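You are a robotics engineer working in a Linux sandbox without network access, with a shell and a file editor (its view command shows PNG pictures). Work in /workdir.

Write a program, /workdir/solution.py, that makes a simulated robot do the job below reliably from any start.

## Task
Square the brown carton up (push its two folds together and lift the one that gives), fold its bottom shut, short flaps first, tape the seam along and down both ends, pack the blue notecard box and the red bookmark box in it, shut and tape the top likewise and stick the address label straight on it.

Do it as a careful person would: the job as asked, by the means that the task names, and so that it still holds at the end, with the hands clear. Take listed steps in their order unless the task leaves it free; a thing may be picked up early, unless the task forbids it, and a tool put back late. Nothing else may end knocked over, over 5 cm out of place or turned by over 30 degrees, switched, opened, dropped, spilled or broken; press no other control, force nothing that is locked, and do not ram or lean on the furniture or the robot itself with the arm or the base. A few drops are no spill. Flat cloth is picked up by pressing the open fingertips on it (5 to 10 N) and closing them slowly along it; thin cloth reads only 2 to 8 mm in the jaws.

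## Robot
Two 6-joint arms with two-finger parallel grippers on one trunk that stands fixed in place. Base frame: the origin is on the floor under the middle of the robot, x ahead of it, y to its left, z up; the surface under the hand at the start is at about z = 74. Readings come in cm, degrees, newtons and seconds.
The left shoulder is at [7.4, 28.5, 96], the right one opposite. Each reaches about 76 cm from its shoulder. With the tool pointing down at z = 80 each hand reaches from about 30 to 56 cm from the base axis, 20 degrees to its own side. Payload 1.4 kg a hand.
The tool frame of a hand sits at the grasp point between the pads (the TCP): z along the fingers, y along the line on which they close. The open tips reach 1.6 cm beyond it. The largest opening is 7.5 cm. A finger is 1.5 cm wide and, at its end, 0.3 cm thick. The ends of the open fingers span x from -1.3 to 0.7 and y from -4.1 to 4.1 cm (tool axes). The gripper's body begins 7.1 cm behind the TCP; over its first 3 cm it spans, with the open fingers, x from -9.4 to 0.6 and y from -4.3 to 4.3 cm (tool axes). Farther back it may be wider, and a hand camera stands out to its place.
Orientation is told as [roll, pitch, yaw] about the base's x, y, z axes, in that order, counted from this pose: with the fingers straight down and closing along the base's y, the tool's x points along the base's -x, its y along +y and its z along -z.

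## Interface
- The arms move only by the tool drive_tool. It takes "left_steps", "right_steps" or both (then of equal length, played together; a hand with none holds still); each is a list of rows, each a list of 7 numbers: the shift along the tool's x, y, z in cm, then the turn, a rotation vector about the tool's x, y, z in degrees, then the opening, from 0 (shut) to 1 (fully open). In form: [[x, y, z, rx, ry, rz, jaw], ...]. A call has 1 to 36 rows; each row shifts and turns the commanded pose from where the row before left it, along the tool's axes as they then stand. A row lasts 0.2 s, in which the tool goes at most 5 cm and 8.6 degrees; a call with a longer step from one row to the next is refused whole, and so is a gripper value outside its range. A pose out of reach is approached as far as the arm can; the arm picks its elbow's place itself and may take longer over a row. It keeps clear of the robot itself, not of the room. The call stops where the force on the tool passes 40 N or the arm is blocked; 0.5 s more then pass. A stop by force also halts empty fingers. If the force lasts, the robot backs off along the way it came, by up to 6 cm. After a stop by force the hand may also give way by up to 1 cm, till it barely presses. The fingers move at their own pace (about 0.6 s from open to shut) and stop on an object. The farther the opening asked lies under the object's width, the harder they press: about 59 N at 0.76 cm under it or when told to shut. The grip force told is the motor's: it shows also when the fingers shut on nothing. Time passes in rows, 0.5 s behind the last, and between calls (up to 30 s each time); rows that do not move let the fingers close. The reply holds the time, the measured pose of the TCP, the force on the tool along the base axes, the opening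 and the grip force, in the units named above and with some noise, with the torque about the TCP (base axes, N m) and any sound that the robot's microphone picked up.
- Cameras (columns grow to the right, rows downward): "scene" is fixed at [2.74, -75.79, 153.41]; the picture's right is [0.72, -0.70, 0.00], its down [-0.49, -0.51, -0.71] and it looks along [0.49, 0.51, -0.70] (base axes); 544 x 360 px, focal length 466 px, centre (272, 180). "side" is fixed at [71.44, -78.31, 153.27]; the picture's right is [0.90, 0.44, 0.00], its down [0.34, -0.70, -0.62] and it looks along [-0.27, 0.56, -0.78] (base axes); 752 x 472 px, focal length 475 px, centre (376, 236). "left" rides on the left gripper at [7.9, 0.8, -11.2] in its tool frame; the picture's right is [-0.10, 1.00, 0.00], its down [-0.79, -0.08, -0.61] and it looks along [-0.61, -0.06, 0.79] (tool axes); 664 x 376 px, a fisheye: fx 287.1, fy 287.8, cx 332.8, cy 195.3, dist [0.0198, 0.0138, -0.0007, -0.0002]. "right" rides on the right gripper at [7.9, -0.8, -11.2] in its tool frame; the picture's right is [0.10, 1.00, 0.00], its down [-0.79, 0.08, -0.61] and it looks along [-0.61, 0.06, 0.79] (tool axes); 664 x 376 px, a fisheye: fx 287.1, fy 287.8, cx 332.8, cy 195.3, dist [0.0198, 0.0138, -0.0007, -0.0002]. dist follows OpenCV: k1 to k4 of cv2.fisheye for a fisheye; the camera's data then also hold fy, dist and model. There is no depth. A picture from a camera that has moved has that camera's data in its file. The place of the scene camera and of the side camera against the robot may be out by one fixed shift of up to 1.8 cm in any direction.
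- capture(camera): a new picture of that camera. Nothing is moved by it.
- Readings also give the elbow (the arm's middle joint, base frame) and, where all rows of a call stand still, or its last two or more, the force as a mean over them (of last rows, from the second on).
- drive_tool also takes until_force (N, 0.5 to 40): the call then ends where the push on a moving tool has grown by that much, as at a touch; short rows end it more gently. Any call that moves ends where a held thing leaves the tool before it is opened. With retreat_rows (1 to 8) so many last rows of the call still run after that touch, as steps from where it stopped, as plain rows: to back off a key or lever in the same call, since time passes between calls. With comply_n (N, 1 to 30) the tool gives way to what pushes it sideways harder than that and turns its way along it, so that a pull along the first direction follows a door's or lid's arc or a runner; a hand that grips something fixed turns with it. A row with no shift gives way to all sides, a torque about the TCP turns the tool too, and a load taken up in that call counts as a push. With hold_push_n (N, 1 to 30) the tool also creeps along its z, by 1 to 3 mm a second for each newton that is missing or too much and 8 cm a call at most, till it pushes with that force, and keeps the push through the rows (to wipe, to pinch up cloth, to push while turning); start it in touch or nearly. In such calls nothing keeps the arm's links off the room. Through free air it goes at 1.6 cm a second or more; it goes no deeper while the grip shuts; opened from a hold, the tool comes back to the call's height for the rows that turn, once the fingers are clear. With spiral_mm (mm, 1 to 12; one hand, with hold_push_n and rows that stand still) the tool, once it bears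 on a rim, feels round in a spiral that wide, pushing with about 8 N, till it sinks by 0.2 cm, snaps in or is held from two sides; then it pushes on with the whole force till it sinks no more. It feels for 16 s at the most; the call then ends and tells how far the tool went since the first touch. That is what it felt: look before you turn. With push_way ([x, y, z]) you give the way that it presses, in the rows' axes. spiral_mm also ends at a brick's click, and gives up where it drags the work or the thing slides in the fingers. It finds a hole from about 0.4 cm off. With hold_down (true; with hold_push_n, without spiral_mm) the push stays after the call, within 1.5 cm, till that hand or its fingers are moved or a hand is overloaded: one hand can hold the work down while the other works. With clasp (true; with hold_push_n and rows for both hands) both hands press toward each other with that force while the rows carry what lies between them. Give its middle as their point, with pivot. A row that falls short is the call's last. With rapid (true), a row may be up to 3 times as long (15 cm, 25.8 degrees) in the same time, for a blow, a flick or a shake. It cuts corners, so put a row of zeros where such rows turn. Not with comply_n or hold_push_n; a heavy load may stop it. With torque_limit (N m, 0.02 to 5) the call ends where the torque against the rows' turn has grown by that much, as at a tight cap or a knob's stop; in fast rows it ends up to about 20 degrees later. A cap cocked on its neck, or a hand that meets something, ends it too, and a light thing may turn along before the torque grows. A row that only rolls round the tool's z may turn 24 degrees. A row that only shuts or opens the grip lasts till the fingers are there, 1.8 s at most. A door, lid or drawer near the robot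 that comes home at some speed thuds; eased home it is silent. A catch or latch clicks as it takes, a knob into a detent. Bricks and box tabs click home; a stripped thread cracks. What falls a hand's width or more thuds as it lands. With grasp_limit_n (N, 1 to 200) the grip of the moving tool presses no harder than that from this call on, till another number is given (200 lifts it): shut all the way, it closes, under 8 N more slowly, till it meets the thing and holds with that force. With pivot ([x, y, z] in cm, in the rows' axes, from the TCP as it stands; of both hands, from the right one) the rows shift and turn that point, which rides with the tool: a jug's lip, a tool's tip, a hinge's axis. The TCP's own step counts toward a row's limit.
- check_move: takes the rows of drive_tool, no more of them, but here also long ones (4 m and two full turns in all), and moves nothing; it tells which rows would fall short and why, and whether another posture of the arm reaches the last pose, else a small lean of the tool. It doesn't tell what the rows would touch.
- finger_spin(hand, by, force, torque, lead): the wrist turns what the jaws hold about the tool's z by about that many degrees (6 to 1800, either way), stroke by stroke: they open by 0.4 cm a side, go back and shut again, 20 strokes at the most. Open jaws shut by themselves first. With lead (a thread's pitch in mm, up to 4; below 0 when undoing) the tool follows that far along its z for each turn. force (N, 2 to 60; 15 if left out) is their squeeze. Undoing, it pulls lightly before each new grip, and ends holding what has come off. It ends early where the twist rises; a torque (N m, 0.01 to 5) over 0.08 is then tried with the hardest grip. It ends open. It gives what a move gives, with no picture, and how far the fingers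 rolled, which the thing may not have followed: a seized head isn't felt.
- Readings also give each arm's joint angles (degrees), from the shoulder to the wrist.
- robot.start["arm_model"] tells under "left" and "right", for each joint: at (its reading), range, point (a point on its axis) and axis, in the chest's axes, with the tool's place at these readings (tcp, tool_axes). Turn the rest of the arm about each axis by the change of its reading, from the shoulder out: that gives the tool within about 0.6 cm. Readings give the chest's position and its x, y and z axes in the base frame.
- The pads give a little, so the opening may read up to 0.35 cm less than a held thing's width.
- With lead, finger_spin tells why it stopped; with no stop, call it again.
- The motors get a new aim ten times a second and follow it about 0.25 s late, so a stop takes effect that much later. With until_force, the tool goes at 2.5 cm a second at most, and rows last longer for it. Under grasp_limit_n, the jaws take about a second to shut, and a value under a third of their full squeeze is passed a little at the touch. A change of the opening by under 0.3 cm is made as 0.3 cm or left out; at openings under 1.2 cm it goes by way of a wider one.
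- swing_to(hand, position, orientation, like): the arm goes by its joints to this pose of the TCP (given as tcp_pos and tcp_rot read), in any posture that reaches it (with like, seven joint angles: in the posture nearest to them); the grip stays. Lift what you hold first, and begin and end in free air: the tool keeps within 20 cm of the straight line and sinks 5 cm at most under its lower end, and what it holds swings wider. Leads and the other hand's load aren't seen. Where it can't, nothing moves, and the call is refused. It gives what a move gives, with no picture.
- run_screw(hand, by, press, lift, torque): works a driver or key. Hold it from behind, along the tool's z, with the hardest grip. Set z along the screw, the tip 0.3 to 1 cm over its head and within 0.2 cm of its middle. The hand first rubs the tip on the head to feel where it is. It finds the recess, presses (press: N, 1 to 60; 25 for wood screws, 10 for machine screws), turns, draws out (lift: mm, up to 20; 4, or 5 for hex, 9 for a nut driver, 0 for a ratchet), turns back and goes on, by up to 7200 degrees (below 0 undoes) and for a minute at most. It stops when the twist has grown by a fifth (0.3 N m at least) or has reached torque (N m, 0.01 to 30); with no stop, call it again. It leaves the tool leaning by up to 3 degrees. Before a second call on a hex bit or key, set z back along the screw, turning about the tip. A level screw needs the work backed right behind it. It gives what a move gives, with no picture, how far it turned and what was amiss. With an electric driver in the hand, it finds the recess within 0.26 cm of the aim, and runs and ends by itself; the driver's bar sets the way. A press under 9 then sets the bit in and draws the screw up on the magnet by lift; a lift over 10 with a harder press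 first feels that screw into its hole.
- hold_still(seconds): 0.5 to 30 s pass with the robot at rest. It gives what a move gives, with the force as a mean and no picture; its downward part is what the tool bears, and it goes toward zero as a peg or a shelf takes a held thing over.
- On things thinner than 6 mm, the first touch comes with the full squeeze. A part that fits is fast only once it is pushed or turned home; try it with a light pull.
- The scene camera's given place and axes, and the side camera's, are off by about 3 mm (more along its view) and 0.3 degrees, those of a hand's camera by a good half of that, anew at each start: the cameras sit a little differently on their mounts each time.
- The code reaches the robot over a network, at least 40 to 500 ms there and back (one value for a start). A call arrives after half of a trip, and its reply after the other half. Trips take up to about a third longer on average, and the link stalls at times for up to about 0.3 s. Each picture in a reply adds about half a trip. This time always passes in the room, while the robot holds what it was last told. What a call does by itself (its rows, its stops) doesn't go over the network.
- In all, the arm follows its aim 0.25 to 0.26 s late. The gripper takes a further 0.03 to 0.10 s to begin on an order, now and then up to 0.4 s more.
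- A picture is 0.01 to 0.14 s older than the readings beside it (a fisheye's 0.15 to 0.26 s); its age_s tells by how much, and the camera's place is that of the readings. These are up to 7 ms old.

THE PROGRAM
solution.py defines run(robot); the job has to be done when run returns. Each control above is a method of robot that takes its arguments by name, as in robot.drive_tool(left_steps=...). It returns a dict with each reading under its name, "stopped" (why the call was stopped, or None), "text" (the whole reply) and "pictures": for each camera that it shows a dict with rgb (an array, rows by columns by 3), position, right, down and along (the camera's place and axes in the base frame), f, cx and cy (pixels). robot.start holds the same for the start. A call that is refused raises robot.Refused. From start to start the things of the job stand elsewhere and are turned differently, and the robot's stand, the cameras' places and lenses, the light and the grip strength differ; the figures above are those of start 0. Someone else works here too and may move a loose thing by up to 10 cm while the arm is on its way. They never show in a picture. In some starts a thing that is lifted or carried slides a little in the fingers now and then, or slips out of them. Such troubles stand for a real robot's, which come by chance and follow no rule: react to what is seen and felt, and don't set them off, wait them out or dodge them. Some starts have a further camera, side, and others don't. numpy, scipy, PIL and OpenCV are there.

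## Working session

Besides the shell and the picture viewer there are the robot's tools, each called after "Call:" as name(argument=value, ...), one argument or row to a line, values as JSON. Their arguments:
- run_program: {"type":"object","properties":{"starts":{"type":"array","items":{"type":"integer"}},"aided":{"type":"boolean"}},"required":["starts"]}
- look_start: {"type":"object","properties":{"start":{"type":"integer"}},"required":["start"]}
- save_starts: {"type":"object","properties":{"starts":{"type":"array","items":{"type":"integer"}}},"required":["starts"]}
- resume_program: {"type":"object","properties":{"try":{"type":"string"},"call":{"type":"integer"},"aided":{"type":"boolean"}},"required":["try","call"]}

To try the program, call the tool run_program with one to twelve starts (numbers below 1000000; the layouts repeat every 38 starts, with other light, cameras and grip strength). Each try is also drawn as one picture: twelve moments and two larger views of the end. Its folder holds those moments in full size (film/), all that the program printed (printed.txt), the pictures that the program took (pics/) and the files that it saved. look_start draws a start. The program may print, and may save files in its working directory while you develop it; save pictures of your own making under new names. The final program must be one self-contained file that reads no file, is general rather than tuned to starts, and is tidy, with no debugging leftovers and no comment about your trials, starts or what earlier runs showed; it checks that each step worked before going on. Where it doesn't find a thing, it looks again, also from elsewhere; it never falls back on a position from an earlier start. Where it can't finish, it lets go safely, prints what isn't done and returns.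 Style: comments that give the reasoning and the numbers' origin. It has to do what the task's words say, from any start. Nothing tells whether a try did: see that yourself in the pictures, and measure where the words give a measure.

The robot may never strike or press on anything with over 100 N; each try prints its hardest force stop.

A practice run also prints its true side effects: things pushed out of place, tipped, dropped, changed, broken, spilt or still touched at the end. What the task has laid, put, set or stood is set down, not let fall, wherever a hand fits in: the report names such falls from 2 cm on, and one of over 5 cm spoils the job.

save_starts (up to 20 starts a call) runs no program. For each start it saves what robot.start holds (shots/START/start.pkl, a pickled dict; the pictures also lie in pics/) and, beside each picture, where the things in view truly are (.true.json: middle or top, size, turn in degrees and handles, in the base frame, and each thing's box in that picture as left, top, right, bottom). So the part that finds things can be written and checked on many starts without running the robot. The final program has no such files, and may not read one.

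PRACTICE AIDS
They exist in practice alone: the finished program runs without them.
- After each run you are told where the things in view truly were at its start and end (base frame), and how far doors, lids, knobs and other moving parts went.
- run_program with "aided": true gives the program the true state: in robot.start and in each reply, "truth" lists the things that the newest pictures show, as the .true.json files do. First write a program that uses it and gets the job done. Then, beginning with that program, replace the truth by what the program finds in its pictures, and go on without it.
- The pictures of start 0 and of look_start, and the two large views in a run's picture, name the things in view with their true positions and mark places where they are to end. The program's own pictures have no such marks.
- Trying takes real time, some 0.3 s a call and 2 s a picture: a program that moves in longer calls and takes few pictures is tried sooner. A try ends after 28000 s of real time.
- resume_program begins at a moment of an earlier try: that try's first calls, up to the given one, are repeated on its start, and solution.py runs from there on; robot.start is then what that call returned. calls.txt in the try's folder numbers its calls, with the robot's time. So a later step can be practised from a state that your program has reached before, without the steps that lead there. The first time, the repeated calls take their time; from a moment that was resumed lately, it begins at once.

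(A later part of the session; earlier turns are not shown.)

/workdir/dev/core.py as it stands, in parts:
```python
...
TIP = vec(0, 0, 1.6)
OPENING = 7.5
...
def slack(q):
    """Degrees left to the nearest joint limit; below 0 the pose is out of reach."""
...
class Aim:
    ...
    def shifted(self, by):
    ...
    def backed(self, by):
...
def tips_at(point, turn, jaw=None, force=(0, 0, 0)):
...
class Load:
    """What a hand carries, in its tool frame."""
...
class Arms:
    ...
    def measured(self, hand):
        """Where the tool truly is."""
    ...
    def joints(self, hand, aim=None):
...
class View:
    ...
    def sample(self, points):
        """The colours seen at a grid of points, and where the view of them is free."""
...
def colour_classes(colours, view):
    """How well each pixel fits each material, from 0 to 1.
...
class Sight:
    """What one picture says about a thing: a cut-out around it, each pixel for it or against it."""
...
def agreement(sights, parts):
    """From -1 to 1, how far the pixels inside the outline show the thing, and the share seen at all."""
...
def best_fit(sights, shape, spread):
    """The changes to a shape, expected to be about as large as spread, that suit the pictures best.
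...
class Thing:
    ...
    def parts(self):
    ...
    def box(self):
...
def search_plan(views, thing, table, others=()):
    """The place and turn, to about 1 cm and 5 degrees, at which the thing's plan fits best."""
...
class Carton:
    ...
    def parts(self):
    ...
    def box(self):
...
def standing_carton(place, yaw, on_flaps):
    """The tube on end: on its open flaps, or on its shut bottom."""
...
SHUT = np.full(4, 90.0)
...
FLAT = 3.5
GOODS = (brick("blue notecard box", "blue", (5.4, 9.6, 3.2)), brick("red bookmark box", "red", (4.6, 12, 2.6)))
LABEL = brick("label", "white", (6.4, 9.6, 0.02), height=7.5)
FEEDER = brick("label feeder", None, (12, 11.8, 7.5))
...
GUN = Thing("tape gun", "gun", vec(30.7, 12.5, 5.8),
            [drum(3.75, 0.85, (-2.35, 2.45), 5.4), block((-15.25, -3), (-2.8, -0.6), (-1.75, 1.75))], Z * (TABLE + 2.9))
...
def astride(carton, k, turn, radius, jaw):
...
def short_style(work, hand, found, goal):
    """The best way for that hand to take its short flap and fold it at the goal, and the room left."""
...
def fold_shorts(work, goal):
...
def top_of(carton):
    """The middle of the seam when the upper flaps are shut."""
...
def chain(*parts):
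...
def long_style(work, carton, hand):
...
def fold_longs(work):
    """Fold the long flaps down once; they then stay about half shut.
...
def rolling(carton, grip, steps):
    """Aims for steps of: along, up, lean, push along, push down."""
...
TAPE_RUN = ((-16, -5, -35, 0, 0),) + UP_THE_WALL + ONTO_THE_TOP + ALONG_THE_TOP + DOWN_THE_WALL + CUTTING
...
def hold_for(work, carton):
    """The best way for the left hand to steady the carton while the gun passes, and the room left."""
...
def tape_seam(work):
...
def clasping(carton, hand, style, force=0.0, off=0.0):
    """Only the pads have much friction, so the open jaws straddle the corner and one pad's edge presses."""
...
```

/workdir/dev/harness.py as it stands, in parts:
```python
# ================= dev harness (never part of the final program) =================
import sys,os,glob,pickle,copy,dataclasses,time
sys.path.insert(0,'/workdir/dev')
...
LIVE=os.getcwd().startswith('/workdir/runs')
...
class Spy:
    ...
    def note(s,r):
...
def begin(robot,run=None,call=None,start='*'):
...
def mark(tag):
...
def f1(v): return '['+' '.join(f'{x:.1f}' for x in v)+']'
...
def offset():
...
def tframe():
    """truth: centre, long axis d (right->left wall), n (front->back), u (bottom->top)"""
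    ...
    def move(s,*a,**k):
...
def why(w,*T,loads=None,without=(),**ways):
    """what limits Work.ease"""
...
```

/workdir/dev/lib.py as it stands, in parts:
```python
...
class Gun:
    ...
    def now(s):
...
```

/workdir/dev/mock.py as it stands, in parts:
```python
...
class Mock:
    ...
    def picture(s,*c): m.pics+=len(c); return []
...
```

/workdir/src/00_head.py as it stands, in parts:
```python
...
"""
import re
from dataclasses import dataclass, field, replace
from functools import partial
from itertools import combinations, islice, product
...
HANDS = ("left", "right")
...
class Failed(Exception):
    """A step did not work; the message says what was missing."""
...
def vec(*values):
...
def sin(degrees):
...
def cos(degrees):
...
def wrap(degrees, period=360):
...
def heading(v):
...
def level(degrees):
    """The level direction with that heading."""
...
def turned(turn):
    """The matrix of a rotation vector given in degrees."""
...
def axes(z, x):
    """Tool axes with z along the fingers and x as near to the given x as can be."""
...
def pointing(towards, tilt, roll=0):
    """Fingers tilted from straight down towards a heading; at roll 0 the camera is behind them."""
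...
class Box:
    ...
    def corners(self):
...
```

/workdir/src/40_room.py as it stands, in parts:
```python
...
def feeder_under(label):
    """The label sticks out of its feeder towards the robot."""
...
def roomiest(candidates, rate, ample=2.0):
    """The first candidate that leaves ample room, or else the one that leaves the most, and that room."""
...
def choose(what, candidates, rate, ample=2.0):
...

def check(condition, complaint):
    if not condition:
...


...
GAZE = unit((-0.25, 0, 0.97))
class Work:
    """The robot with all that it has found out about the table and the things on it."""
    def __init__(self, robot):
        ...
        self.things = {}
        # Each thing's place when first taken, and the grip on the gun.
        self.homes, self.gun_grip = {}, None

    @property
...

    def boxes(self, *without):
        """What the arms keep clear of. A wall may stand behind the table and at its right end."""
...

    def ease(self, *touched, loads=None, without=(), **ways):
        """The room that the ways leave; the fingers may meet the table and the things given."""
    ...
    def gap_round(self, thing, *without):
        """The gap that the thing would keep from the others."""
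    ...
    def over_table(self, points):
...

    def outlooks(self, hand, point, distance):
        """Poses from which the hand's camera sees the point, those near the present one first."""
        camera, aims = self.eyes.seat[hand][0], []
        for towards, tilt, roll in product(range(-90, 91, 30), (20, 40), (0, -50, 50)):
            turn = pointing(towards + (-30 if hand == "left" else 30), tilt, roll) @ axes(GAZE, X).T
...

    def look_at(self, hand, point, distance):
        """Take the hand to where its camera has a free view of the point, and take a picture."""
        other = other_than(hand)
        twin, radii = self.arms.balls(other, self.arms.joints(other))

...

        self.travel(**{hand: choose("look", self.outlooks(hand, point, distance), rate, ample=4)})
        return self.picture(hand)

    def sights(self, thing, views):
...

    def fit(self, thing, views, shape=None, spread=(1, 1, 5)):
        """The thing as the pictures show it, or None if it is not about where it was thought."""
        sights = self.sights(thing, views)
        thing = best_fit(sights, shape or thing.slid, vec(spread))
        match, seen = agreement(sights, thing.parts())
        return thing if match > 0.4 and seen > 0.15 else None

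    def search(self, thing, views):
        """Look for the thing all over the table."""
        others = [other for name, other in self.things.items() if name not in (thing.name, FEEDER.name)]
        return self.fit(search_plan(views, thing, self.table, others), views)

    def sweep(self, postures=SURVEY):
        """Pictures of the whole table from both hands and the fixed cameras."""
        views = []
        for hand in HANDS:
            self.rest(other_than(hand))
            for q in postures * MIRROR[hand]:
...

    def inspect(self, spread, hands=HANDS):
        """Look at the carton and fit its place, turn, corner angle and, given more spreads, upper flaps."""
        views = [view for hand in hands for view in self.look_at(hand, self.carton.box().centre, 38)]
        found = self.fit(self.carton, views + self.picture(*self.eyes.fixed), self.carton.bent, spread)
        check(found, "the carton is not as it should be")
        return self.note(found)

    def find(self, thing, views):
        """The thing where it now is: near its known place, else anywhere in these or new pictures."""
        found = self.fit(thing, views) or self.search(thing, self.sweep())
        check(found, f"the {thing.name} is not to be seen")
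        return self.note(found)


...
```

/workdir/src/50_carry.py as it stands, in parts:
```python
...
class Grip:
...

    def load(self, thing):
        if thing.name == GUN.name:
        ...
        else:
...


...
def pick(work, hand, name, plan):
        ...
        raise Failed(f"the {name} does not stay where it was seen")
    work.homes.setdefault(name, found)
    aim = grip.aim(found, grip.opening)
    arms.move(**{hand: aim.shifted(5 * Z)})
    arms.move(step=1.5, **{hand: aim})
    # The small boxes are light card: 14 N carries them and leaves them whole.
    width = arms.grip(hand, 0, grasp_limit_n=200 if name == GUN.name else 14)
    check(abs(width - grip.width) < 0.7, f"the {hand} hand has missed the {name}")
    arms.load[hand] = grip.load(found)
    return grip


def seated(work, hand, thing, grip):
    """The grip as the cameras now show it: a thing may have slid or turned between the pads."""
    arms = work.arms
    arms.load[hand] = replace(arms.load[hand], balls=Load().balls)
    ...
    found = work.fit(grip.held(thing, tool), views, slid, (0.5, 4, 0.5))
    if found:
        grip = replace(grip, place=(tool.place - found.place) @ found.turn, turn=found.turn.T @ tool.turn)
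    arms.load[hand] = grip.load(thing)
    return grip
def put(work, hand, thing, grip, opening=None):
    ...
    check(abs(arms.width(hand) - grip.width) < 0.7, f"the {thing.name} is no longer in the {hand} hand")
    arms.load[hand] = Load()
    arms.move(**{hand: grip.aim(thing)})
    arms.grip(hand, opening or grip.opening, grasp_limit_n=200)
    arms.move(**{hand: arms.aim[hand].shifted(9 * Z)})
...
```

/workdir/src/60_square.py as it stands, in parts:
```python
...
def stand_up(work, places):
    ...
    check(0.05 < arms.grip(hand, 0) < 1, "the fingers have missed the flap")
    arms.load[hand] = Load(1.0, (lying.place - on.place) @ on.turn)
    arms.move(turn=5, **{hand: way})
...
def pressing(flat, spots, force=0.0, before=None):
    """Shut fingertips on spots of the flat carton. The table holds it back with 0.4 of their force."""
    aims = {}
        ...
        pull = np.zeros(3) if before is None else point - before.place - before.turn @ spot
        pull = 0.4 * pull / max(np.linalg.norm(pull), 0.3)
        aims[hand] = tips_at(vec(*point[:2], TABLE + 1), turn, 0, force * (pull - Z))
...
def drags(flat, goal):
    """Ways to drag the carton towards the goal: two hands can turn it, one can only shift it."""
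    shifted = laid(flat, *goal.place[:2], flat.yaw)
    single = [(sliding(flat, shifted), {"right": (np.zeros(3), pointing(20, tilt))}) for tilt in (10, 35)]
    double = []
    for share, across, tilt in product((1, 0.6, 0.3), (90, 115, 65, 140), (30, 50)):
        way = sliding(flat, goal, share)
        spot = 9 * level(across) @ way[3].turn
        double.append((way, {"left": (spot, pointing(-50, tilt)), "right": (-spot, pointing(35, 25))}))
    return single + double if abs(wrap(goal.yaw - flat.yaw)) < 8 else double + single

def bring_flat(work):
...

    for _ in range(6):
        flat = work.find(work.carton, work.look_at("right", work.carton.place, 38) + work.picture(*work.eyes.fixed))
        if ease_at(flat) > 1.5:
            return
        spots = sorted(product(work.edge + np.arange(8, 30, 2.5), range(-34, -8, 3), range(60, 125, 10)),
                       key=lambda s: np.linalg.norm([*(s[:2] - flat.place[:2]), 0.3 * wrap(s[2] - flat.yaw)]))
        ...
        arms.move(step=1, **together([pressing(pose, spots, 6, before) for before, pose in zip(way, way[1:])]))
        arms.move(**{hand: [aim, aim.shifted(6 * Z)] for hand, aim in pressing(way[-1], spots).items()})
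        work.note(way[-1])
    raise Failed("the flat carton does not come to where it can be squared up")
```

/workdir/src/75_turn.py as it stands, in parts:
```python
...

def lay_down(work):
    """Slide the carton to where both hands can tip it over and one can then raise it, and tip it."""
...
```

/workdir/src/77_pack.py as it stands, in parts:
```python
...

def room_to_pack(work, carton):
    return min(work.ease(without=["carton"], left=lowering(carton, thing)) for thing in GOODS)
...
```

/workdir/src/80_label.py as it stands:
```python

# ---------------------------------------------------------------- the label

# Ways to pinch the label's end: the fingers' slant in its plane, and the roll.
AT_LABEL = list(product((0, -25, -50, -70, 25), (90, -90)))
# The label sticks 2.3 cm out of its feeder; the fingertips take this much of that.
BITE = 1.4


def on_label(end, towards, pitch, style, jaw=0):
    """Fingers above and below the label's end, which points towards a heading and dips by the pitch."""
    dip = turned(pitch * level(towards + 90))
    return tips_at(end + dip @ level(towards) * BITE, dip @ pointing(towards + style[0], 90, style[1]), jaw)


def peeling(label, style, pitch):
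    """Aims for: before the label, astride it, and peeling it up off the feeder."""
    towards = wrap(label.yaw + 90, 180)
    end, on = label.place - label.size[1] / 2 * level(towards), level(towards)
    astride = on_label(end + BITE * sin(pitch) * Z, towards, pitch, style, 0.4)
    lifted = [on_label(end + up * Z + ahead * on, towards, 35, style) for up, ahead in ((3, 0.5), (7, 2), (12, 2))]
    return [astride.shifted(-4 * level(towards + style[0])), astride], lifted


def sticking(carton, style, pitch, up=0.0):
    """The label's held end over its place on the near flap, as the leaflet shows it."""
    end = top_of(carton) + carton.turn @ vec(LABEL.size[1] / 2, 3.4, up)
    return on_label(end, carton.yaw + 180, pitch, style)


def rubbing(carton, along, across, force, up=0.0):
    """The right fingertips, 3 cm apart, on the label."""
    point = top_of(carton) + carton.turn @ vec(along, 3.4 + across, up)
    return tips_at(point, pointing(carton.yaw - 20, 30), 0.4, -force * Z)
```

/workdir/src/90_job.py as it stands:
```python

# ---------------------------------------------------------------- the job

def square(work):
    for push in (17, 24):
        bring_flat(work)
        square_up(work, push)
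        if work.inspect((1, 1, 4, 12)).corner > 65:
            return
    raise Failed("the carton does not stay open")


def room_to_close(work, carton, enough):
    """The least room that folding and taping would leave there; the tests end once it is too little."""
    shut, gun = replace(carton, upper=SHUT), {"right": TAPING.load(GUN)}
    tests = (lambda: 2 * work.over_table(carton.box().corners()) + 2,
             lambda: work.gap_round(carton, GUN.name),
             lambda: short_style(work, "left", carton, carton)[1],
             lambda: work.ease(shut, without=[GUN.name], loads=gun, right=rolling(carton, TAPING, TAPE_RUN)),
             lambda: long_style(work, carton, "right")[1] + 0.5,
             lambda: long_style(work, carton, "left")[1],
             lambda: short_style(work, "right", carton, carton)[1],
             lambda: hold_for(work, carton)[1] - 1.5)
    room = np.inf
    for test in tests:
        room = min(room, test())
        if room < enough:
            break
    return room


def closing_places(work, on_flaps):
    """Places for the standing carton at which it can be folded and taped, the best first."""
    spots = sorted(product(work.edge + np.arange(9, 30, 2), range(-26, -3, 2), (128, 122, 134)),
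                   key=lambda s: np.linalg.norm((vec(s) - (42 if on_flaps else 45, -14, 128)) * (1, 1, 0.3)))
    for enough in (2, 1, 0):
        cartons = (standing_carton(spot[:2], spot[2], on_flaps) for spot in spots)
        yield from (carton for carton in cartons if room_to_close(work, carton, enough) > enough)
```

View /workdir/v/a.png

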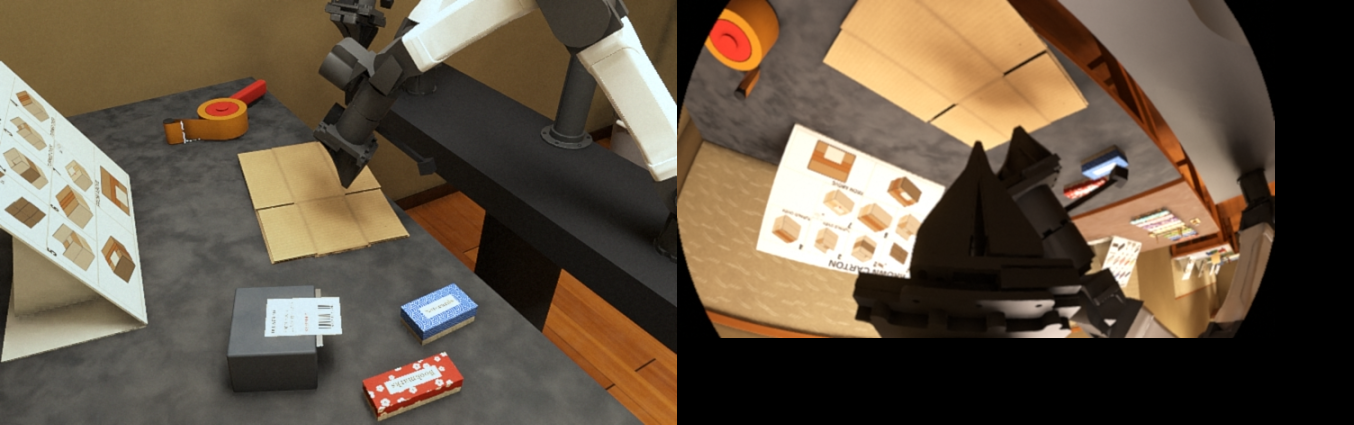

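Call:
resume_program(
  try="072_start17",
  call=106,
  aided=true,
)

```text
start 17: the program ran to its end; ended at 369 s after 41 calls; force stops 0; side effects: none; picture: runs/085_start17/film.png
truly, at the start (base frame, cm): brown carton middle [38.0, -10.3, 74.2], turned -67.0 degrees; blue notecard box middle [39.5, 10.7, 75.6], turned 97.0 degrees; brown carton inside top [34.1, -11.9, 81.6], turned -67.0 degrees; red bookmark box middle [45.7, 23.7, 75.3], turned -98.0 degrees; address label middle [54.7, 11.3, 81.5], turned -117.0 degrees; brown carton left bottom flap middle [29.2, -10.5, 74.8], turned to 0.0 degrees (shut 90.0, open 0.0); brown carton front bottom flap middle [30.1, -13.6, 74.2], turned to 0.0 degrees (shut 90.0, open 0.0); brown carton left wall middle [36.7, -7.3, 74.8], turned to 2.0 degrees (shut 90.0, open 0.0); brown carton back bottom flap middle [35.8, -26.9, 75.1], turned to 0.0 degrees (shut 90.0, open 0.0); brown carton left top flap middle [44.1, -4.1, 74.8], turned to 0.0 degrees (shut 90.0, open 0.0); brown carton front top flap middle [45.8, -6.9, 74.2], turned to 0.0 degrees (shut 90.0, open 0.0); brown carton back wall middle [43.6, -23.6, 75.1], turned to 178.0 degrees (shut 90.0, open 0.0); brown carton back top flap middle [51.5, -20.2, 75.1], turned to 0.0 degrees (shut 90.0, open 0.0); brown carton right top flap middle [52.4, -23.4, 74.4], turned to -0.0 degrees (shut 90.0, open 0.0); label feeder middle [57.8, 9.7, 77.7], turned -117.0 degrees; red tape gun middle [44.5, -47.6, 76.9], turned 10.0 degrees
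truly, at the end (base frame, cm): brown carton middle [35.9, -14.6, 74.2], turned -99.0 degrees; blue notecard box middle [35.3, 15.6, 75.6], turned 90.0 degrees; brown carton inside top [31.8, -13.9, 81.6], turned -99.0 degrees; red bookmark box middle [45.7, 23.7, 75.3], turned -98.0 degrees; address label middle [54.7, 11.3, 81.5], turned -117.0 degrees; brown carton back wall middle [33.5, -28.9, 75.1], turned to 178.0 degrees (shut 90.0, open 0.0); brown carton back bottom flap middle [25.1, -27.5, 75.1], turned to 0.0 degrees (shut 90.0, open 0.0); brown carton front bottom flap middle [27.5, -13.2, 74.2], turned to 0.0 degrees (shut 90.0, open 0.0); brown carton left wall middle [36.5, -11.4, 74.8], turned to 2.0 degrees (shut 90.0, open 0.0); brown carton back top flap middle [41.9, -30.3, 75.1], turned to 0.0 degrees (shut 90.0, open 0.0); brown carton front top flap middle [44.3, -16.0, 74.2], turned to 0.0 degrees (shut 90.0, open 0.0); brown carton left bottom flap middle [28.5, -10.0, 74.8], turned to 0.0 degrees (shut 90.0, open 0.0); brown carton right top flap middle [41.0, -33.4, 74.4], turned to -0.0 degrees (shut 90.0, open 0.0); brown carton left top flap middle [44.5, -12.7, 74.8], turned to 0.0 degrees (shut 90.0, open 0.0); red tape gun middle [38.4, -57.9, 76.9], turned 30.0 degrees; label feeder middle [57.8, 9.7, 77.7], turned -117.0 degrees
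truly, parts that move: brown carton left bottom flap turns from 90 (shut) to 0 (open) degrees: 0 at the start, 0 to 0 on the way, 0 at the end; brown carton front bottom flap turns from 90 (shut) to 0 (open) degrees: 0 at the start, 0 to 0 on the way, 0 at the end; brown carton left wall turns from 90 (shut) to 0 (open) degrees: 2 at the start, 2 to 2 on the way, 2 at the end; brown carton back bottom flap turns from 90 (shut) to 0 (open) degrees: 0 at the start, 0 to 0 on the way, 0 at the end; brown carton left top flap turns from 90 (shut) to 0 (open) degrees: 0 at the start, 0 to 0 on the way, 0 at the end; brown carton front top flap turns from 90 (shut) to 0 (open) degrees: 0 at the start, 0 to 0 on the way, 0 at the end; brown carton back wall turns from 90 (shut) to 0 (open) degrees: 178 at the start, 178 to 178 on the way, 178 at the end; brown carton back top flap turns from 90 (shut) to 0 (open) degrees: 0 at the start, 0 to 0 on the way, 0 at the end
```

```bash
cd /workdir && ./lg 85
```

```text
--- 085_start17
0 25 0 moved [0.5 0.1 0] F [8.0 1.1 -18.2] tip [0.2 -0.1 0.7]
0 10 0 moved [-1.7 0.1 0] F [-3.4 -0.1 -6.4] tip [-1.8 0.2 0.7]
0 0 0 moved [1.9 0 0] F [3.2 -0.4 -7.0] tip [2.2 0 0.5]
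0.4 30 0 moved [-1.8 0.1 0] F [-4.3 -0.7 -4.3] tip [-1.8 0.3 0.9]
0.4 10 0 moved [1.6 -0.2 0] F [4.1 -0.2 -9.3] tip [1.6 -0.1 0.6]
0.4 50 0 moved [0 0 0] F [-1.3 -0.8 -8.6] tip [-2.7 0.8 1.0]
0 50 0 moved [0 0 0] F [-0.8 -0.9 -3.5] tip [4.2 -0.1 1.0]
0 25 90 moved [-2.1 0 0] F [-5.1 -2.5 -1.6] tip [-2.0 0.2 0.6]
0 -15 0 moved [1.9 -0.1 0] F [3.0 -0.4 -7.1] tip [2.3 0 0.7]
1 25 0 moved [-1.5 0.2 0] F [-4.0 -1.0 -4.6] tip [-1.8 0.5 0.8]
```

```bash
cd /workdir
python3 - <<'E'
import re
def sub(f,a,b,n=1):
    s=open(f).read(); assert s.count(a)>=1,(f,a); open(f,'w').write(s.replace(a,b) if n==0 else s.replace(a,b,n))
f='src/00_head.py'
sub(f,"import re\n","import re\nfrom copy import copy\n")
f='src/40_room.py'
sub(f,'''        # Each thing's place when first taken, and the grip on the gun.
        self.homes, self.gun_grip = {}, None
''','''        # Each thing's place when first taken; for each laden hand, the thing as it lay and the grip.
        self.homes, self.carried = {}, {}
''')
sub(f,'''    def boxes(self, *without):''','''    def supposing(self, thing):
        """The same workplace with the thing elsewhere, to plan ahead in."""
        supposed = copy(self)
        supposed.things = {**self.things, thing.name: thing}
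        return supposed

    def boxes(self, *without):''')
sub(f,'''    def outlooks(self, hand, point, distance):''','''    def outlooks(self, hand, point, distance, tilts):''')
sub(f,"product(range(-90, 91, 30), (20, 40), (0, -50, 50))","product(range(-90, 91, 30), tilts, (0, -50, 50))")
sub(f,'''    def look_at(self, hand, point, distance):
        """Take the hand to where its camera has a free view of the point, and take a picture."""
''','''    def look_at(self, hand, point, distance, tilts=(20, 40), facing=Z):
        """Take a picture from where the hand's camera has a free view of a point on a face."""
''')
sub(f,'''        self.travel(**{hand: choose("look", self.outlooks(hand, point, distance), rate, ample=4)})
        return self.picture(hand)
''','''        aims = [aim for aim in self.outlooks(hand, point, distance, tilts) if aim.turn @ GAZE @ facing < -0.4]
        aim, room = roomiest(aims, rate, ample=4)
        if room < 1:
            # The other cameras have to do.
            self.rest(hand)
            return []
        self.travel(**{hand: aim})
        return self.picture(hand)
''')
sub(f,'''    def fit(self, thing, views, shape=None, spread=(1, 1, 5)):
        """The thing as the pictures show it, or None if it is not about where it was thought."""
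        sights = self.sights(thing, views)
        thing = best_fit(sights, shape or thing.slid, vec(spread))
        match, seen = agreement(sights, thing.parts())
        return thing if match > 0.4 and seen > 0.15 else None

    def search(self, thing, views):
        """Look for the thing all over the table."""
        others = [other for name, other in self.things.items() if name not in (thing.name, FEEDER.name)]
        return self.fit(search_plan(views, thing, self.table, others), views)
''','''    def fit(self, thing, views, shape=None, spread=(1, 1, 5)):
        """The thing as the pictures show it, or None if it is not about where it was thought."""
        thing = best_fit(self.sights(thing, views), shape or thing.slid, vec(spread))
        return thing if self.match(thing, views) > 0.4 else None

    def match(self, thing, views):
        match, seen = agreement(self.sights(thing, views), thing.parts())
        return match if seen > 0.15 else 0

    def spot(self, thing, views):
        """Roughly where on the whole table the thing is."""
        others = [other for name, other in self.things.items() if name not in (thing.name, FEEDER.name)]
        return search_plan(views, thing, self.table, others)

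    def search(self, thing, views):
        return self.fit(self.spot(thing, views), views)
''')
sub(f,'''    def inspect(self, spread, hands=HANDS):
        """Look at the carton and fit its place, turn, corner angle and, given more spreads, upper flaps."""
        views = [view for hand in hands for view in self.look_at(hand, self.carton.box().centre, 38)]
        found = self.fit(self.carton, views + self.picture(*self.eyes.fixed), self.carton.bent, spread)
        check(found, "the carton is not as it should be")
        return self.note(found)

    def find(self, thing, views):
        """The thing where it now is: near its known place, else anywhere in these or new pictures."""
        found = self.fit(thing, views) or self.search(thing, self.sweep())
        check(found, f"the {thing.name} is not to be seen")
        return self.note(found)
''','''    def inspect(self, corner=2, flaps=(), otherwise=()):
        """Look at the carton and fit its place and turn, and within those spreads its corner and upper flaps.

        If it is not about where it was thought, it is looked for all over, also in the other postures.
        """
        views = [view for hand in HANDS for view in self.look_at(hand, self.carton.box().centre, 38)]
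        views += self.picture(*self.eyes.fixed)

        def fitted(carton, spread):
            return best_fit(self.sights(carton, views), carton.bent, vec(spread, spread, 4, corner, *flaps))

        found = [fitted(self.carton, 1.5)]
        if self.match(found[0], views) < 0.85:
            for posture in (self.carton, *otherwise):
                rough = self.spot(posture, views)
                # Its two ends look alike, so it is taken to have turned by the smaller angle.
                found.append(fitted(rough.slid((0, 0, 180 * (abs(wrap(rough.yaw - posture.yaw)) > 90))), 2.5))
        best = max(found, key=lambda carton: self.match(carton, views))
        check(self.match(best, views) > 0.6, "the carton is not as it should be")
        return self.note(best)

    def find(self, thing, views):
        """The thing where it now is: near its known place, else anywhere in these or new pictures."""
        found = self.fit(thing, views)
        if not found or self.match(found, views) < 0.75:
            found = max(filter(None, (found, self.search(thing, views))), default=None,
                        key=lambda one: self.match(one, views))
        found = found or self.search(thing, self.sweep())
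        check(found, f"the {thing.name} is not to be seen")
        # End for end a plain box is the same.
        if thing.name != GUN.name and abs(wrap(found.yaw - thing.yaw)) > 90:
            found = found.slid((0, 0, 180))
        return self.note(found)
''')
f='src/50_carry.py'
sub(f,'''    def load(self, thing):''','''    def showing(self, thing, tool):
        """The same grip, with the thing where it is seen to be."""
        return replace(self, place=(tool.place - thing.place) @ thing.turn, turn=thing.turn.T @ tool.turn)

    def load(self, thing):''')
sub(f,'''    work.homes.setdefault(name, found)
    aim = grip.aim(found, grip.opening)
    arms.move(**{hand: aim.shifted(5 * Z)})
    arms.move(step=1.5, **{hand: aim})
    # The small boxes are light card: 14 N carries them and leaves them whole.
    width = arms.grip(hand, 0, grasp_limit_n=200 if name == GUN.name else 14)
    check(abs(width - grip.width) < 0.7, f"the {hand} hand has missed the {name}")
    arms.load[hand] = grip.load(found)
    return grip
''','''    aim = grip.aim(found, grip.opening)
    arms.move(**{hand: aim.shifted(5 * Z)})
    arms.move(step=1.5, **{hand: aim})
    # Someone may have moved the thing while the hand came down.
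    there = work.fit(found, work.picture(hand, *work.eyes.fixed), spread=(0.5, 0.5, 2))
    check(there and np.linalg.norm(there.place - found.place) < 1.2, f"the {name} has been moved")
    # The small boxes are light card: 14 N carries them and leaves them whole.
    width = arms.grip(hand, 0, grasp_limit_n=200 if name == GUN.name else 14)
    check(abs(width - grip.width) < 0.7, f"the {hand} hand has missed the {name}")
    work.homes.setdefault(name, found)
    work.carried[hand], arms.load[hand] = (found, grip), grip.load(found)
    return grip
''')
sub(f,'''    if found:
        grip = replace(grip, place=(tool.place - found.place) @ found.turn, turn=found.turn.T @ tool.turn)
''','''    if found:
        grip = grip.showing(found, tool)
''')
sub(f,'''    arms.load[hand] = Load()
    arms.move(**{hand: grip.aim(thing)})
''','''    work.unload(hand)
    arms.move(**{hand: grip.aim(thing)})
''')
sub('src/40_room.py','''    def supposing(self, thing):''','''    def unload(self, hand):
        self.carried.pop(hand, None)
        self.arms.load[hand] = Load()

    def supposing(self, thing):''')
f='src/60_square.py'
sub(f,'''    """Shut fingertips on spots of the flat carton. The table holds it back with 0.4 of their force."""''',
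'''    """Shut fingertips on spots of the flat carton. The table holds it back with half of their force."""''')
sub(f,"pull = 0.4 * pull /","pull = 0.5 * pull /")
sub(f,'''    """Ways to drag the carton towards the goal: two hands can turn it, one can only shift it."""''',
'''    """Ways to drag the carton towards the goal: two hands can turn it, one can only shift it.

    The pads' rubber touches only while the fingers tilt by 30 degrees at most.
    """''')
sub(f,"for tilt in (10, 35)]","for tilt in (10, 30)]")
sub(f,'''    for share, across, tilt in product((1, 0.6, 0.3), (90, 115, 65, 140), (30, 50)):
        way = sliding(flat, goal, share)
        spot = 9 * level(across) @ way[3].turn
        double.append((way, {"left": (spot, pointing(-50, tilt)), "right": (-spot, pointing(35, 25))}))
''','''    for share, far, across in product((1, 0.6, 0.3), (13, 9), (90, 115, 65, 140)):
        way = sliding(flat, goal, share)
        spot = np.clip(far * level(across) @ way[3].turn, -9.5 * vec(1.5, 1, 1), 9.5 * vec(1.5, 1, 1))
        double.append((way, {"left": (spot, pointing(-50, 30)), "right": (-spot, pointing(35, 20))}))
''')
sub(f,'''        arms.move(**{hand: [aim, aim.shifted(6 * Z)] for hand, aim in pressing(way[-1], spots).items()})
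        work.note(way[-1])
    raise Failed("the flat carton does not come to where it can be squared up")
''','''        # Friction holds the soft arms back by a centimetre or two, which is added to their aims.
        arms.move(step=1, **{hand: arms.aim[hand].shifted((arms.aim[hand].tip - arms.measured(hand).tip) * (1, 1, 0))
                             for hand in spots})
        arms.move(**{hand: [aim, aim.shifted(6 * Z)] for hand, aim in pressing(way[-1], spots).items()})
        work.note(way[-1])
''')
sub(f,'''    for _ in range(6):
        flat = work.find(work.carton, work.look_at("right", work.carton.place, 38) + work.picture(*work.eyes.fixed))
        if ease_at(flat) > 1.5:
            return
''','''    for drags_left in range(5, -1, -1):
        flat = work.find(work.carton, work.look_at("right", work.carton.place, 38) + work.picture(*work.eyes.fixed))
        if ease_at(flat) > 0.3 * drags_left or not drags_left:
            return
''')
sub(f,'''    arms.load[hand] = Load(1.0''','''    arms.load[hand] = Load(1.0''')
f='src/75_turn.py'
s=open(f).read(); s=s[:s.index('def lay_down(work):')]+'''def slide(work, what, spots, rate):
    """Slide the standing carton between both hands to the nearest of the spots that suits."""
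    def room_at(place):
        room = min(work.over_table(place.box().corners()) + 2, work.gap_round(place) + 1)
        room = min(room, rate(place)) if room > -1 else room
        return min(room, room_to_clasp(work, sliding(carton, place)) + 0.5) if room > -1 else room

    carton = work.carton
    spots = sorted(spots, key=lambda s: np.linalg.norm([*(s[:2] - carton.place[:2]), 0.1 * wrap(s[2] - carton.yaw)]))
    clasp(work, sliding(carton, choose(what, (laid(carton, *spot) for spot in spots), room_at)))
    work.inspect()


def lay_down(work):
    """Slide the carton to where both hands can tip it over and one can then raise it, and tip it."""
    def rate(standing):
        way = laying(standing)
        room = room_to_clasp(work, way)
        return room if room < -1 else min(room, roomiest(
            PINCHES, lambda pinch: work.ease(way[-1], **{pinch[0]: taking_long(way[-1], pinch)}))[1])

    for enough in (1.5, 0.5):
        if rate(work.carton) < enough:
            slide(work, "tip the carton over", product(work.edge + np.arange(9, 28, 3), range(-22, 0, 4), (95, 85, 105)), rate)
    standing = work.carton
    clasp(work, laying(standing))
    check(work.inspect(otherwise=[standing]).turn[2, 1] > 0.9, "the carton has not tipped over")
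'''
open(f,'w').write(s)
f='src/77_pack.py'
s=open(f).read(); s=s[:s.index('def room_to_pack')]+'''def packing_places(work):
    """Places for the open carton at which it can be packed and its short flaps taken, the best first."""
    def room(carton):
        supposed = work.supposing(carton)
        tests = (lambda: 2 * work.over_table(carton.box().corners()) + 2,
                 lambda: work.gap_round(carton),
                 *(partial(work.ease, carton, without=["carton"], left=lowering(carton, good)) for good in GOODS),
                 *(lambda good=good: box_grip(supposed, work.things[good.name])[1] for good in GOODS),
                 *(lambda hand=hand: short_style(work, hand, carton, carton)[1] + 1 for hand in HANDS))
        return least(tests)

    spots = sorted(product(work.edge + np.arange(7, 24, 2), range(-16, 6, 2), (100, 112, 88)),
                   key=lambda s: np.linalg.norm((vec(s) - (38, -6, 100)) * (1, 1, 0.2)))
    return best_first((standing_carton(spot[:2], spot[2], False) for spot in spots), room)


def box_grip(work, thing):
    return roomiest(box_grips(thing, [0]), partial(ease_of_grip, work, "left", thing))


def lies_inside(work, good):
    """Whether a look from above shows the box's colour over half of its own area of the carton's floor."""
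    carton = work.carton
    floor = np.stack(np.broadcast_arrays(*np.ix_(np.arange(-10, 10, 0.25), np.arange(-6.7, 6.7, 0.25)), -2), axis=-1)
    for hand in HANDS:
        for view in work.look_at(hand, carton.place, 32, tilts=(0, 10)):
            colours, free = view.sample(carton.place + floor @ carton.turn.T)
            if (free * (colour_classes(colours, view)[good.material] > 0.8)).sum() / 16 > 0.25 * good.size[:2].prod():
                return True
    return False


def pack(work, good):
    arms, name = work.arms, good.name
    grip = pick(work, "left", name, lambda thing: box_grip(work, thing)[0])
    thing, way = work.things[name], lowering(work.carton, good)
    arms.move(step=1, left=grip.aim(thing).shifted(5 * Z))
    work.travel(name, left=way[0])
    arms.move(step=1.2, left=way)
    check(arms.measured("left").place[2] < way[-1].place[2] + 1, f"the {name} does not go down into the carton")
    work.unload("left")
    jaw = (grip.width + 0.8) / OPENING
    arms.grip("left", jaw, grasp_limit_n=200)
    arms.move(step=1.5, left=[replace(aim, jaw=jaw) for aim in way[::-1]])
    check(lies_inside(work, good), f"the {name} is not in the carton")
    del work.things[name]
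'''
s=s.replace('partial(work.ease, carton, without','partial(work.ease, without')
open(f,'w').write(s)
sub('src/40_room.py','''def check(condition''','''def least(tests):
    """The least room that the tests find; they end at the first that finds none."""
    room = np.inf
    for test in tests:
        room = min(room, test())
        if room < 0:
            break
    return room


def best_first(candidates, rate):
    """Those that leave ample room as they come, then the others that leave any, the roomier first."""
    tight = []
    for candidate in candidates:
        room = rate(candidate)
        if room >= 2:
            yield candidate
        elif room > 0:
            tight.append((room, candidate))
    yield from (candidate for _, candidate in sorted(tight, key=lambda pair: -pair[0]))


def check(condition''')
open('src/80_label.py','w').write('''

# ---------------------------------------------------------------- the label

# The label sticks 2.3 cm out of its feeder; the fingertips take this much of that.
BITE = 1.4
# Ways to pinch it: how steeply the fingers come down, their slant in its plane, and the roll.
AT_LABEL = list(product((35, 45), (-25, 0, -50, -70, 25), (90, -90)))
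# As the leaflet shows it: the label's middle lies this far from the seam, on the near flap.
BESIDE_SEAM = 3.4


def label_from(end, towards, pitch):
    """The label with its held end at a point, running towards a heading and dipping by the pitch."""
    turn = turned(Z * (towards - 90)) @ turned(-X * pitch)
    return replace(LABEL, place=end + turn[:, 1] * LABEL.size[1] / 2, turn=turn)


def held_end(label):
    return label.place - label.turn[:, 1] * LABEL.size[1] / 2


def label_grip(style):
    turn = pointing(90 + style[1], 90, style[2])
    return Grip((BITE - LABEL.size[1] / 2) * Y - turn @ TIP, turn, 0.4, 0)


def peeling(label, style):
    """Aims for: before the label and astride it; pinching it and peeling it up off the feeder.

    Its first 3.2 cm bend up into line with the fingers, so the hand rises as they shut.
    """
    grip, pitch, towards = label_grip(style), style[0], wrap(label.yaw + 90, 180)
    end = label.place - LABEL.size[1] / 2 * level(towards)
    steps = ((BITE * sin(pitch), 0), (3.2 * sin(pitch), 3.2 - 3.2 * cos(pitch)), (4, 0.8), (7, 2), (12, 2))
    astride, *lifted = (grip.aim(label_from(end + up * Z + ahead * level(towards), towards, pitch))
                        for up, ahead in steps)
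    astride.jaw = grip.opening
    return [astride.shifted(-4 * level(towards + style[1])), astride], lifted


def sticking(carton, grip, up, jaw=0):
    """The label's held end that far over its place."""
    end = top_of(carton) + carton.turn @ vec(LABEL.size[1] / 2, BESIDE_SEAM, up)
    return grip.aim(label_from(end, carton.yaw + 180, 35), jaw)


def dabbing(carton, slant, along, across=0.0, force=0.0, up=0.0):
    """The right fingertips, 3 cm apart, on the label."""
    point = top_of(carton) + carton.turn @ vec(along, BESIDE_SEAM + across, up)
    return tips_at(point, pointing(carton.yaw + slant, 30), 0.4, -force * Z)


def label_style(work):
    """The best ways for the left hand to take the label and the right one to press it on, and the room left."""
    carton, label = work.carton, work.things[LABEL.name]

    def rate(choice):
        style, slant = choice
        return least((lambda: work.ease(work.things[FEEDER.name], label, left=chain(*peeling(label, style))),
                      lambda: work.ease(carton, left=[sticking(carton, label_grip(style), up) for up in (12, 2)],
                                        right=dabbing(carton, slant, -3))))

    return roomiest(product(AT_LABEL, (-20, -40)), rate)


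def label_in_hand(work, grip):
    """The grip as the cameras show it. The label may have turned between the pads, and it droops a little."""
    tool = work.arms.measured("left")
    held = grip.held(LABEL, tool)

    def bent(change):
        turn = held.turn @ turned(Z * change[2]) @ turned(-X * (6 + change[3]))
        return replace(held, place=held_end(held) + held.turn @ (*change[:2], 0) + turn[:, 1] * LABEL.size[1] / 2, turn=turn)

    views = work.look_at("right", held.place, 25, facing=held.turn[:, 2]) + work.picture(*work.eyes.fixed)
    found = work.fit(held, views, bent, (0.4, 0.4, 3, 4))
    check(found, "the label is not in the left hand")
    turn = axes(held.turn[:, 2], found.turn[:, 0])
    return grip.showing(replace(held, place=held_end(found) + turn[:, 1] * LABEL.size[1] / 2, turn=turn), tool)


def stick_label(work):
    arms = work.arms
    label = work.things[LABEL.name]
    work.note(feeder_under(work.find(label, work.look_at("left", label.place, 25) + work.picture(*work.eyes.fixed))))
    if label_style(work)[1] < 0.8:
        slide(work, "take the label", product(work.edge + np.arange(8, 28, 3), range(-34, -8, 4), (128, 115, 100)),
              lambda carton: label_style(work.supposing(carton))[1])
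    carton, ((style, slant), room) = work.carton, label_style(work)
    check(room > -1, "there is no room to take the label")
    (before, astride), (pinched, *lifted) = peeling(work.things[LABEL.name], style)
    work.rest("right")
    work.travel(left=before)
    arms.move(step=1, left=astride)
    arms.move(step=0.4, left=pinched)
    arms.move(step=1, left=lifted)
    # It hangs 7 cm below the fingers and its glue must touch nothing on the way.
    grip = label_grip(style)
    arms.load["left"] = replace(grip.load(LABEL), weight=0)
    carry(work, "left", LABEL.name, sticking(carton, grip, 14))
    arms.load["left"] = Load()
    grip = label_in_hand(work, grip)
    del work.things[LABEL.name]
    # The far end lands first and is pressed on; the held end then slides off the lower finger.
    arms.move(step=1, left=sticking(carton, grip, 3))
    work.travel(right=dabbing(carton, slant, -3, up=5))
    arms.move(step=1, right=[dabbing(carton, slant, -3, force=force) for force in (0, 6)])
    arms.move(step=1, left=sticking(carton, grip, 2))
    arms.grip("left", 0.25)
    arms.move(step=1, left=sticking(carton, grip, 3.2, 0.25).shifted(4 * level(carton.yaw)))
    work.rest("left")
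    # The pads grip so well that a wipe would drag the carton along, so the label is dabbed down.
    for along in np.linspace(-3.8, 3.8, 6):
        arms.move(step=1, right=replace(arms.aim["right"], force=np.zeros(3)).shifted(1.5 * Z))
        arms.move(step=1, right=[dabbing(carton, slant, along, up=1.5), dabbing(carton, slant, along, force=6)])
    arms.move(right=dabbing(carton, slant, 3.8, up=6))


def check_label(work):
    carton = work.inspect()
    label = label_from(top_of(carton) + carton.turn @ vec(LABEL.size[1] / 2, BESIDE_SEAM, 0), carton.yaw + 180, 0)
    views = work.look_at("right", label.place, 22)
    found = best_fit([Sight(view, label.place, 9, "white", work.table) for view in views], label.slid, vec(1, 1, 4))
    print("label", found.place - label.place, wrap(found.yaw - label.yaw))
''')
open('src/90_job.py','w').write('''

# ---------------------------------------------------------------- the job

def free_hands(work):
    """After a mishap: put back what a hand still carries, let go of all else, and draw the hands back."""
    arms = work.arms
    for hand in HANDS:
        now, (thing, grip) = arms.measured(hand), work.carried.get(hand, (None, None))
        if not thing or abs(arms.width(hand) - grip.width) > 0.7:
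            work.unload(hand)
            now.jaw = min(1, now.jaw + 0.2) if arms.width(hand) > 0.1 else 0
            arms.move(options={"grasp_limit_n": 200}, **{hand: now})
        ways = (now.backed(back).shifted(up * Z) for back, up in ((5, 3), (0, 7), (5, 0), (2, 1), (0, 0)))
        arms.move(step=1.5, **{hand: next((aim for aim in ways if slack(arms.joints(hand, aim)) > 1), now)})
    for hand in sorted(HANDS, key=work.carried.__contains__):
        if hand in work.carried:
            thing, grip = work.carried[hand]
            work.travel(thing.name, **{hand: grip.aim(thing).shifted(5 * Z)})
            put(work, hand, thing, seated(work, hand, thing, grip))
        work.rest(hand)


def persist(work, step, *arguments, tries=4):
    """Every step begins by looking where things are, so after a mishap it is simply taken again."""
    for tries_left in range(tries - 1, -1, -1):
        try:
            return step(work, *arguments)
        except Failed as failure:
            if not tries_left:
                raise
            print(f"Trying again: {failure}")
            free_hands(work)


def square(work):
    for push in (17, 24):
        bring_flat(work)
        square_up(work, push)
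        if work.inspect(corner=12, otherwise=[opened(work.carton, FLAT)]).corner > 65:
            return
    raise Failed("the carton does not stay open")


def closing_places(work, on_flaps):
    """Places for the standing carton at which it can be folded and taped, the best first."""
    def room(carton):
        shut, gun = replace(carton, upper=SHUT), {"right": TAPING.load(GUN)}
        return least((lambda: 2 * work.over_table(carton.box().corners()) + 2,
                      lambda: work.gap_round(carton, GUN.name),
                      lambda: short_style(work, "left", carton, carton)[1],
                      lambda: work.ease(shut, without=[GUN.name], loads=gun, right=rolling(carton, TAPING, TAPE_RUN)),
                      lambda: long_style(work, carton, "right")[1] + 0.5,
                      lambda: long_style(work, carton, "left")[1],
                      lambda: short_style(work, "right", carton, carton)[1],
                      lambda: hold_for(work, carton)[1] - 1.5))

    spots = sorted(product(work.edge + np.arange(9, 30, 2), range(-26, -3, 2), (128, 122, 134)),
                   key=lambda s: np.linalg.norm((vec(s) - (42 if on_flaps else 45, -14, 128)) * (1, 1, 0.3)))
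    return best_first((standing_carton(spot[:2], spot[2], on_flaps) for spot in spots), room)


def erect(work, places):
    lying = work.carton
    try:
        stand_up(work, places(work))
    except Failed as failure:
        print(f"Looking again: {failure}")
        free_hands(work)
    check(work.inspect(corner=12, otherwise=[lying]).turn[2, 2] > 0.9, "the carton does not stand")


def close_shorts(work, on_flaps):
    goal = work.carton if on_flaps else next(closing_places(work, on_flaps), None)
    check(goal, "there is no room to close the carton")
    fold_shorts(work, goal)
    check(work.inspect(corner=3, flaps=(8, 8, 3, 3)).upper[:2].min() > 60, "a short flap has sprung back")


def close_longs(work):
    fold_longs(work)
    check(work.inspect(flaps=(2, 2, 6, 6)).upper[2:].min() > 25, "a long flap has sprung back")


def tape(work):
    tape_seam(work)
    work.inspect()


STEPS = (("finding the things", survey),
         ("laying the tape gun ready", turn_gun),
         ("making room", clear_goods),
         ("squaring the carton up", square),
         ("standing it bottom up", erect, partial(closing_places, on_flaps=True)),
         ("folding the bottom's short flaps", close_shorts, True),
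         ("folding the bottom's long flaps", close_longs),
         ("taping the bottom", tape),
         ("tipping the carton over", lay_down),
         ("standing it upright", erect, packing_places),
         *((f"packing the {good.name}", pack, good) for good in GOODS),
         ("folding the top's short flaps", close_shorts, False),
         ("folding the top's long flaps", close_longs),
         ("taping the top", tape),
         ("sticking the label on", stick_label),
         ("checking the label", check_label),
         ("putting the tape gun back", return_gun))


def run(robot):
    work = Work(robot)
    for done, (_, step, *arguments) in enumerate(STEPS):
        try:
            persist(work, step, *arguments)
        except (Failed, robot.Refused) as failure:
            print(f"Stopped, as {failure}. Not done: {', '.join(what for what, *_ in STEPS[done:])}.")
            break
    free_hands(work)
''')
E
cat dev/build.py; cat > x/full.py <<'E'
def run(robot): job(robot)
E
cat >> dev/harness.py <<'E'
def job(robot,run=None,call=None,start='*',first=0,last=99):
    """the steps first..last with marks"""
    w=begin(robot,run,call,start); inspect=Work.inspect; match=Work.match; M=[]
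    def spy(s,*a,**k):
        M.clear(); r=inspect(s,*a,**k)
        if LIVE: print(f'   #{S.n} seen',f1(r.place),f'hd{r.yaw:.0f} c{r.corner:.0f}',r.upper.round().astype(int),f'm{M[-1]:.2f}'+('!'*(len(M)>3)),truth())
        return r
    def spy2(s,*a): M.append(match(s,*a)); return M[-1]
    Work.inspect=spy; Work.match=spy2
    for k,(what,step,*a) in enumerate(STEPS):
        if not first<=k<=last: continue
        try: persist(w,step,*a,tries=4 if LIVE else 1)
        except Failed as e: print(f'Not done {k} {what}: {e} #{S.n}'); break
        if k==0 and LIVE: offset()
        mark(f'{k} {step.__name__}')
    if last==99 and LIVE: free_hands(w)
def truth():
    try: c,d,n,u=tframe()
    except KeyError: return ''
    g=lambda n:f"{S.T.get('brown carton '+n,{}).get('now',np.nan):.0f}"
    return f"| {f1(c)} hd{heading(d):.0f} sh{g('left wall')} B:"+','.join(g(w+' bottom flap') for w in('left','right','front','back'))+' T:'+','.join(g(w+' top flap') for w in('left','right','front','back'))
E
sed -i 's/G\[.survey.\]=survey; W.picture=picture; W.fit=lambda s,t,\*a,\*\*k:t;/G["STEPS"]=(("survey",survey),)+G["STEPS"][1:]; W.picture=picture; W.fit=lambda s,t,*a,**k:t; W.match=lambda *a:1; G["best_fit"]=lambda s,shape,spread:shape(0*spread); G["lies_inside"]=lambda w,g:True; G["survey"]=survey;/' dev/mock.py
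python3 dev/build.py x/full.py && python3 dev/mock.py 8 -v
```

```text
"""python3 dev/build.py [experiment.py]: solution.py = src/*.py (+ the dev harness and an experiment)"""
import sys,glob
s=''.join(open(f).read() for f in sorted(glob.glob('/workdir/src/*.py')))
open('/workdir/dev/core.py','w').write(s)
if len(sys.argv)>1: s+='\n'+open('/workdir/dev/harness.py').read()+'\n'+open(sys.argv[1]).read()+'''
_run=run
def run(robot):
    if not LIVE: return _run(robot)
    try: _run(robot)
    except Exception as e:
        import traceback; print('CRASH',repr(e),'>'.join(f'{f.name}:{f.lineno}' for f in traceback.extract_tb(e.__traceback__)[1:])); mark('crash')
'''
open('/workdir/solution.py','w').write(s.rstrip()+'\n')
== 0 survey: call 2 t=2 cpu=1
== 1 turn_gun: call 12 t=12 cpu=1
== 2 clear_goods: call 22 t=22 cpu=1
== 3 square: call 41 t=41 cpu=8
== 4 erect: call 51 t=51 cpu=38
== 5 close_shorts: call 66 t=66 cpu=38
== 6 close_longs: call 89 t=89 cpu=38
== 7 tape: call 134 t=134 cpu=40
== 8 lay_down: call 151 t=151 cpu=53
8 TypeError 'module' object is not callable. Did you mean: 'copy.copy(...)'? @run:2488>run:2484>job:2473>persist:2240>erect:2278>stand_up:1522>choose:965>roomiest:955><genexpr>:1522>best_first:985>room:2045>supposing:1041 151c 1579r 59p 53s stand the carton up=3.2/30s tip the carton over=-0.9/9s
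```

```bash
cd /workdir && sed -i 's/import sys,os,glob,pickle,copy,dataclasses,time/import sys,os,glob,pickle,dataclasses,time/' dev/harness.py && cat > x/e.py <<'E'
def run(robot):
    w=begin(robot,72,262,8); c=w.carton; print(f1(c.place),c.yaw)
    for pose in (c,laid(c,42,-14,110),laid(c,42,-14,95)):
      print('pose',f1(pose.place),pose.yaw)
      for hand in HANDS:
        r=[]
        for st_ in product((25,30,40,50),(0,20,45,60,75,90),(0,90,180,270)):
            way=[clasping(pose,hand,st_),clasping(pose,hand,st_,off=2.5)]
            r.append((min(w.ease(without=['carton'],**{hand:way}),w.ease(pose,**{hand:way[0]})),st_))
        print(hand,[(round(float(a),1),b) for a,b in sorted(r)[::-1][:9]])
        if hand=='right':
            for st_ in ((50,45,90),(50,45,270),(40,45,270)): print(st_,why(w,pose,**{hand:clasping(pose,hand,st_)}))
E
python3 dev/build.py x/e.py && python3 dev/mock.py 8 -v
```

```text
[40.0 -13.3 86.2] 126.25194717751408
pose [40.0 -13.3 86.2] 126.25194717751408
left [(6.1, (50, 0, 90)), (6.1, (40, 0, 90)), (5.5, (30, 0, 90)), (5.1, (50, 0, 270)), (4.8, (50, 20, 90)), (4.5, (25, 0, 90)), (3.7, (40, 0, 270)), (3.5, (40, 20, 90)), (2.2, (30, 0, 270))]
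right [(5.6, (50, 45, 90)), (5.2, (50, 45, 270)), (5.1, (50, 60, 270)), (4.5, (50, 45, 0)), (4.3, (50, 60, 90)), (1.7, (50, 60, 0)), (1.4, (40, 45, 90)), (1.1, (40, 60, 90)), (1.0, (50, 20, 270))]
(50, 45, 90) rJ6=96@0:5.6 rb23~carton@0:6.5
(50, 45, 270) rb22~carton@0:6.2 rJ4=61@0:6.8
(40, 45, 270) rJ4=84@0:1.0 rb23~carton@0:6.7
pose [42.0 -14.0 86.2] 110.0
left [(7.9, (30, 0, 90)), (7.6, (25, 0, 90)), (7.5, (30, 0, 180)), (7.4, (40, 0, 90)), (6.9, (40, 0, 180)), (6.6, (50, 0, 90)), (6.5, (25, 0, 180)), (6.4, (50, 0, 180)), (6.4, (50, 20, 90))]
right [(6.4, (50, 20, 0)), (6.2, (40, 45, 270)), (6.2, (50, 45, 270)), (5.8, (50, 45, 0)), (5.5, (50, 20, 270)), (5.2, (50, 60, 270)), (5.0, (50, 60, 0)), (4.1, (40, 60, 90)), (4.1, (40, 60, 270))]
(50, 45, 90) rJ6=123@0:-1.2 rb23~carton@0:6.5
(50, 45, 270) rb22~carton@0:6.2 rJ5=57@0:7.8
(40, 45, 270) rJ5=63@0:6.2 rb23~carton@0:6.7
pose [42.0 -14.0 86.2] 95.0
left [(8.2, (25, 0, 90)), (8.0, (25, 20, 90)), (7.9, (30, 0, 90)), (7.7, (30, 20, 90)), (7.4, (40, 0, 90)), (7.1, (40, 20, 90)), (6.9, (40, 0, 180)), (6.8, (30, 0, 180)), (6.6, (50, 0, 90))]
right [(7.6, (40, 20, 0)), (7.3, (50, 20, 0)), (7.2, (50, 45, 0)), (7.1, (40, 20, 270)), (6.5, (50, 20, 270)), (6.3, (40, 45, 270)), (6.2, (40, 45, 0)), (6.2, (50, 45, 270)), (6.1, (50, 60, 0))]
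(50, 45, 90) rJ6=155@0:-9.3 rb23~carton@0:6.5
(50, 45, 270) rb22~carton@0:6.2 rb17-trunk@0:7.2
(40, 45, 270) rJ5=61@0:6.6 rb23~carton@0:6.7
8 ok 0c 0r 0p 1s
```

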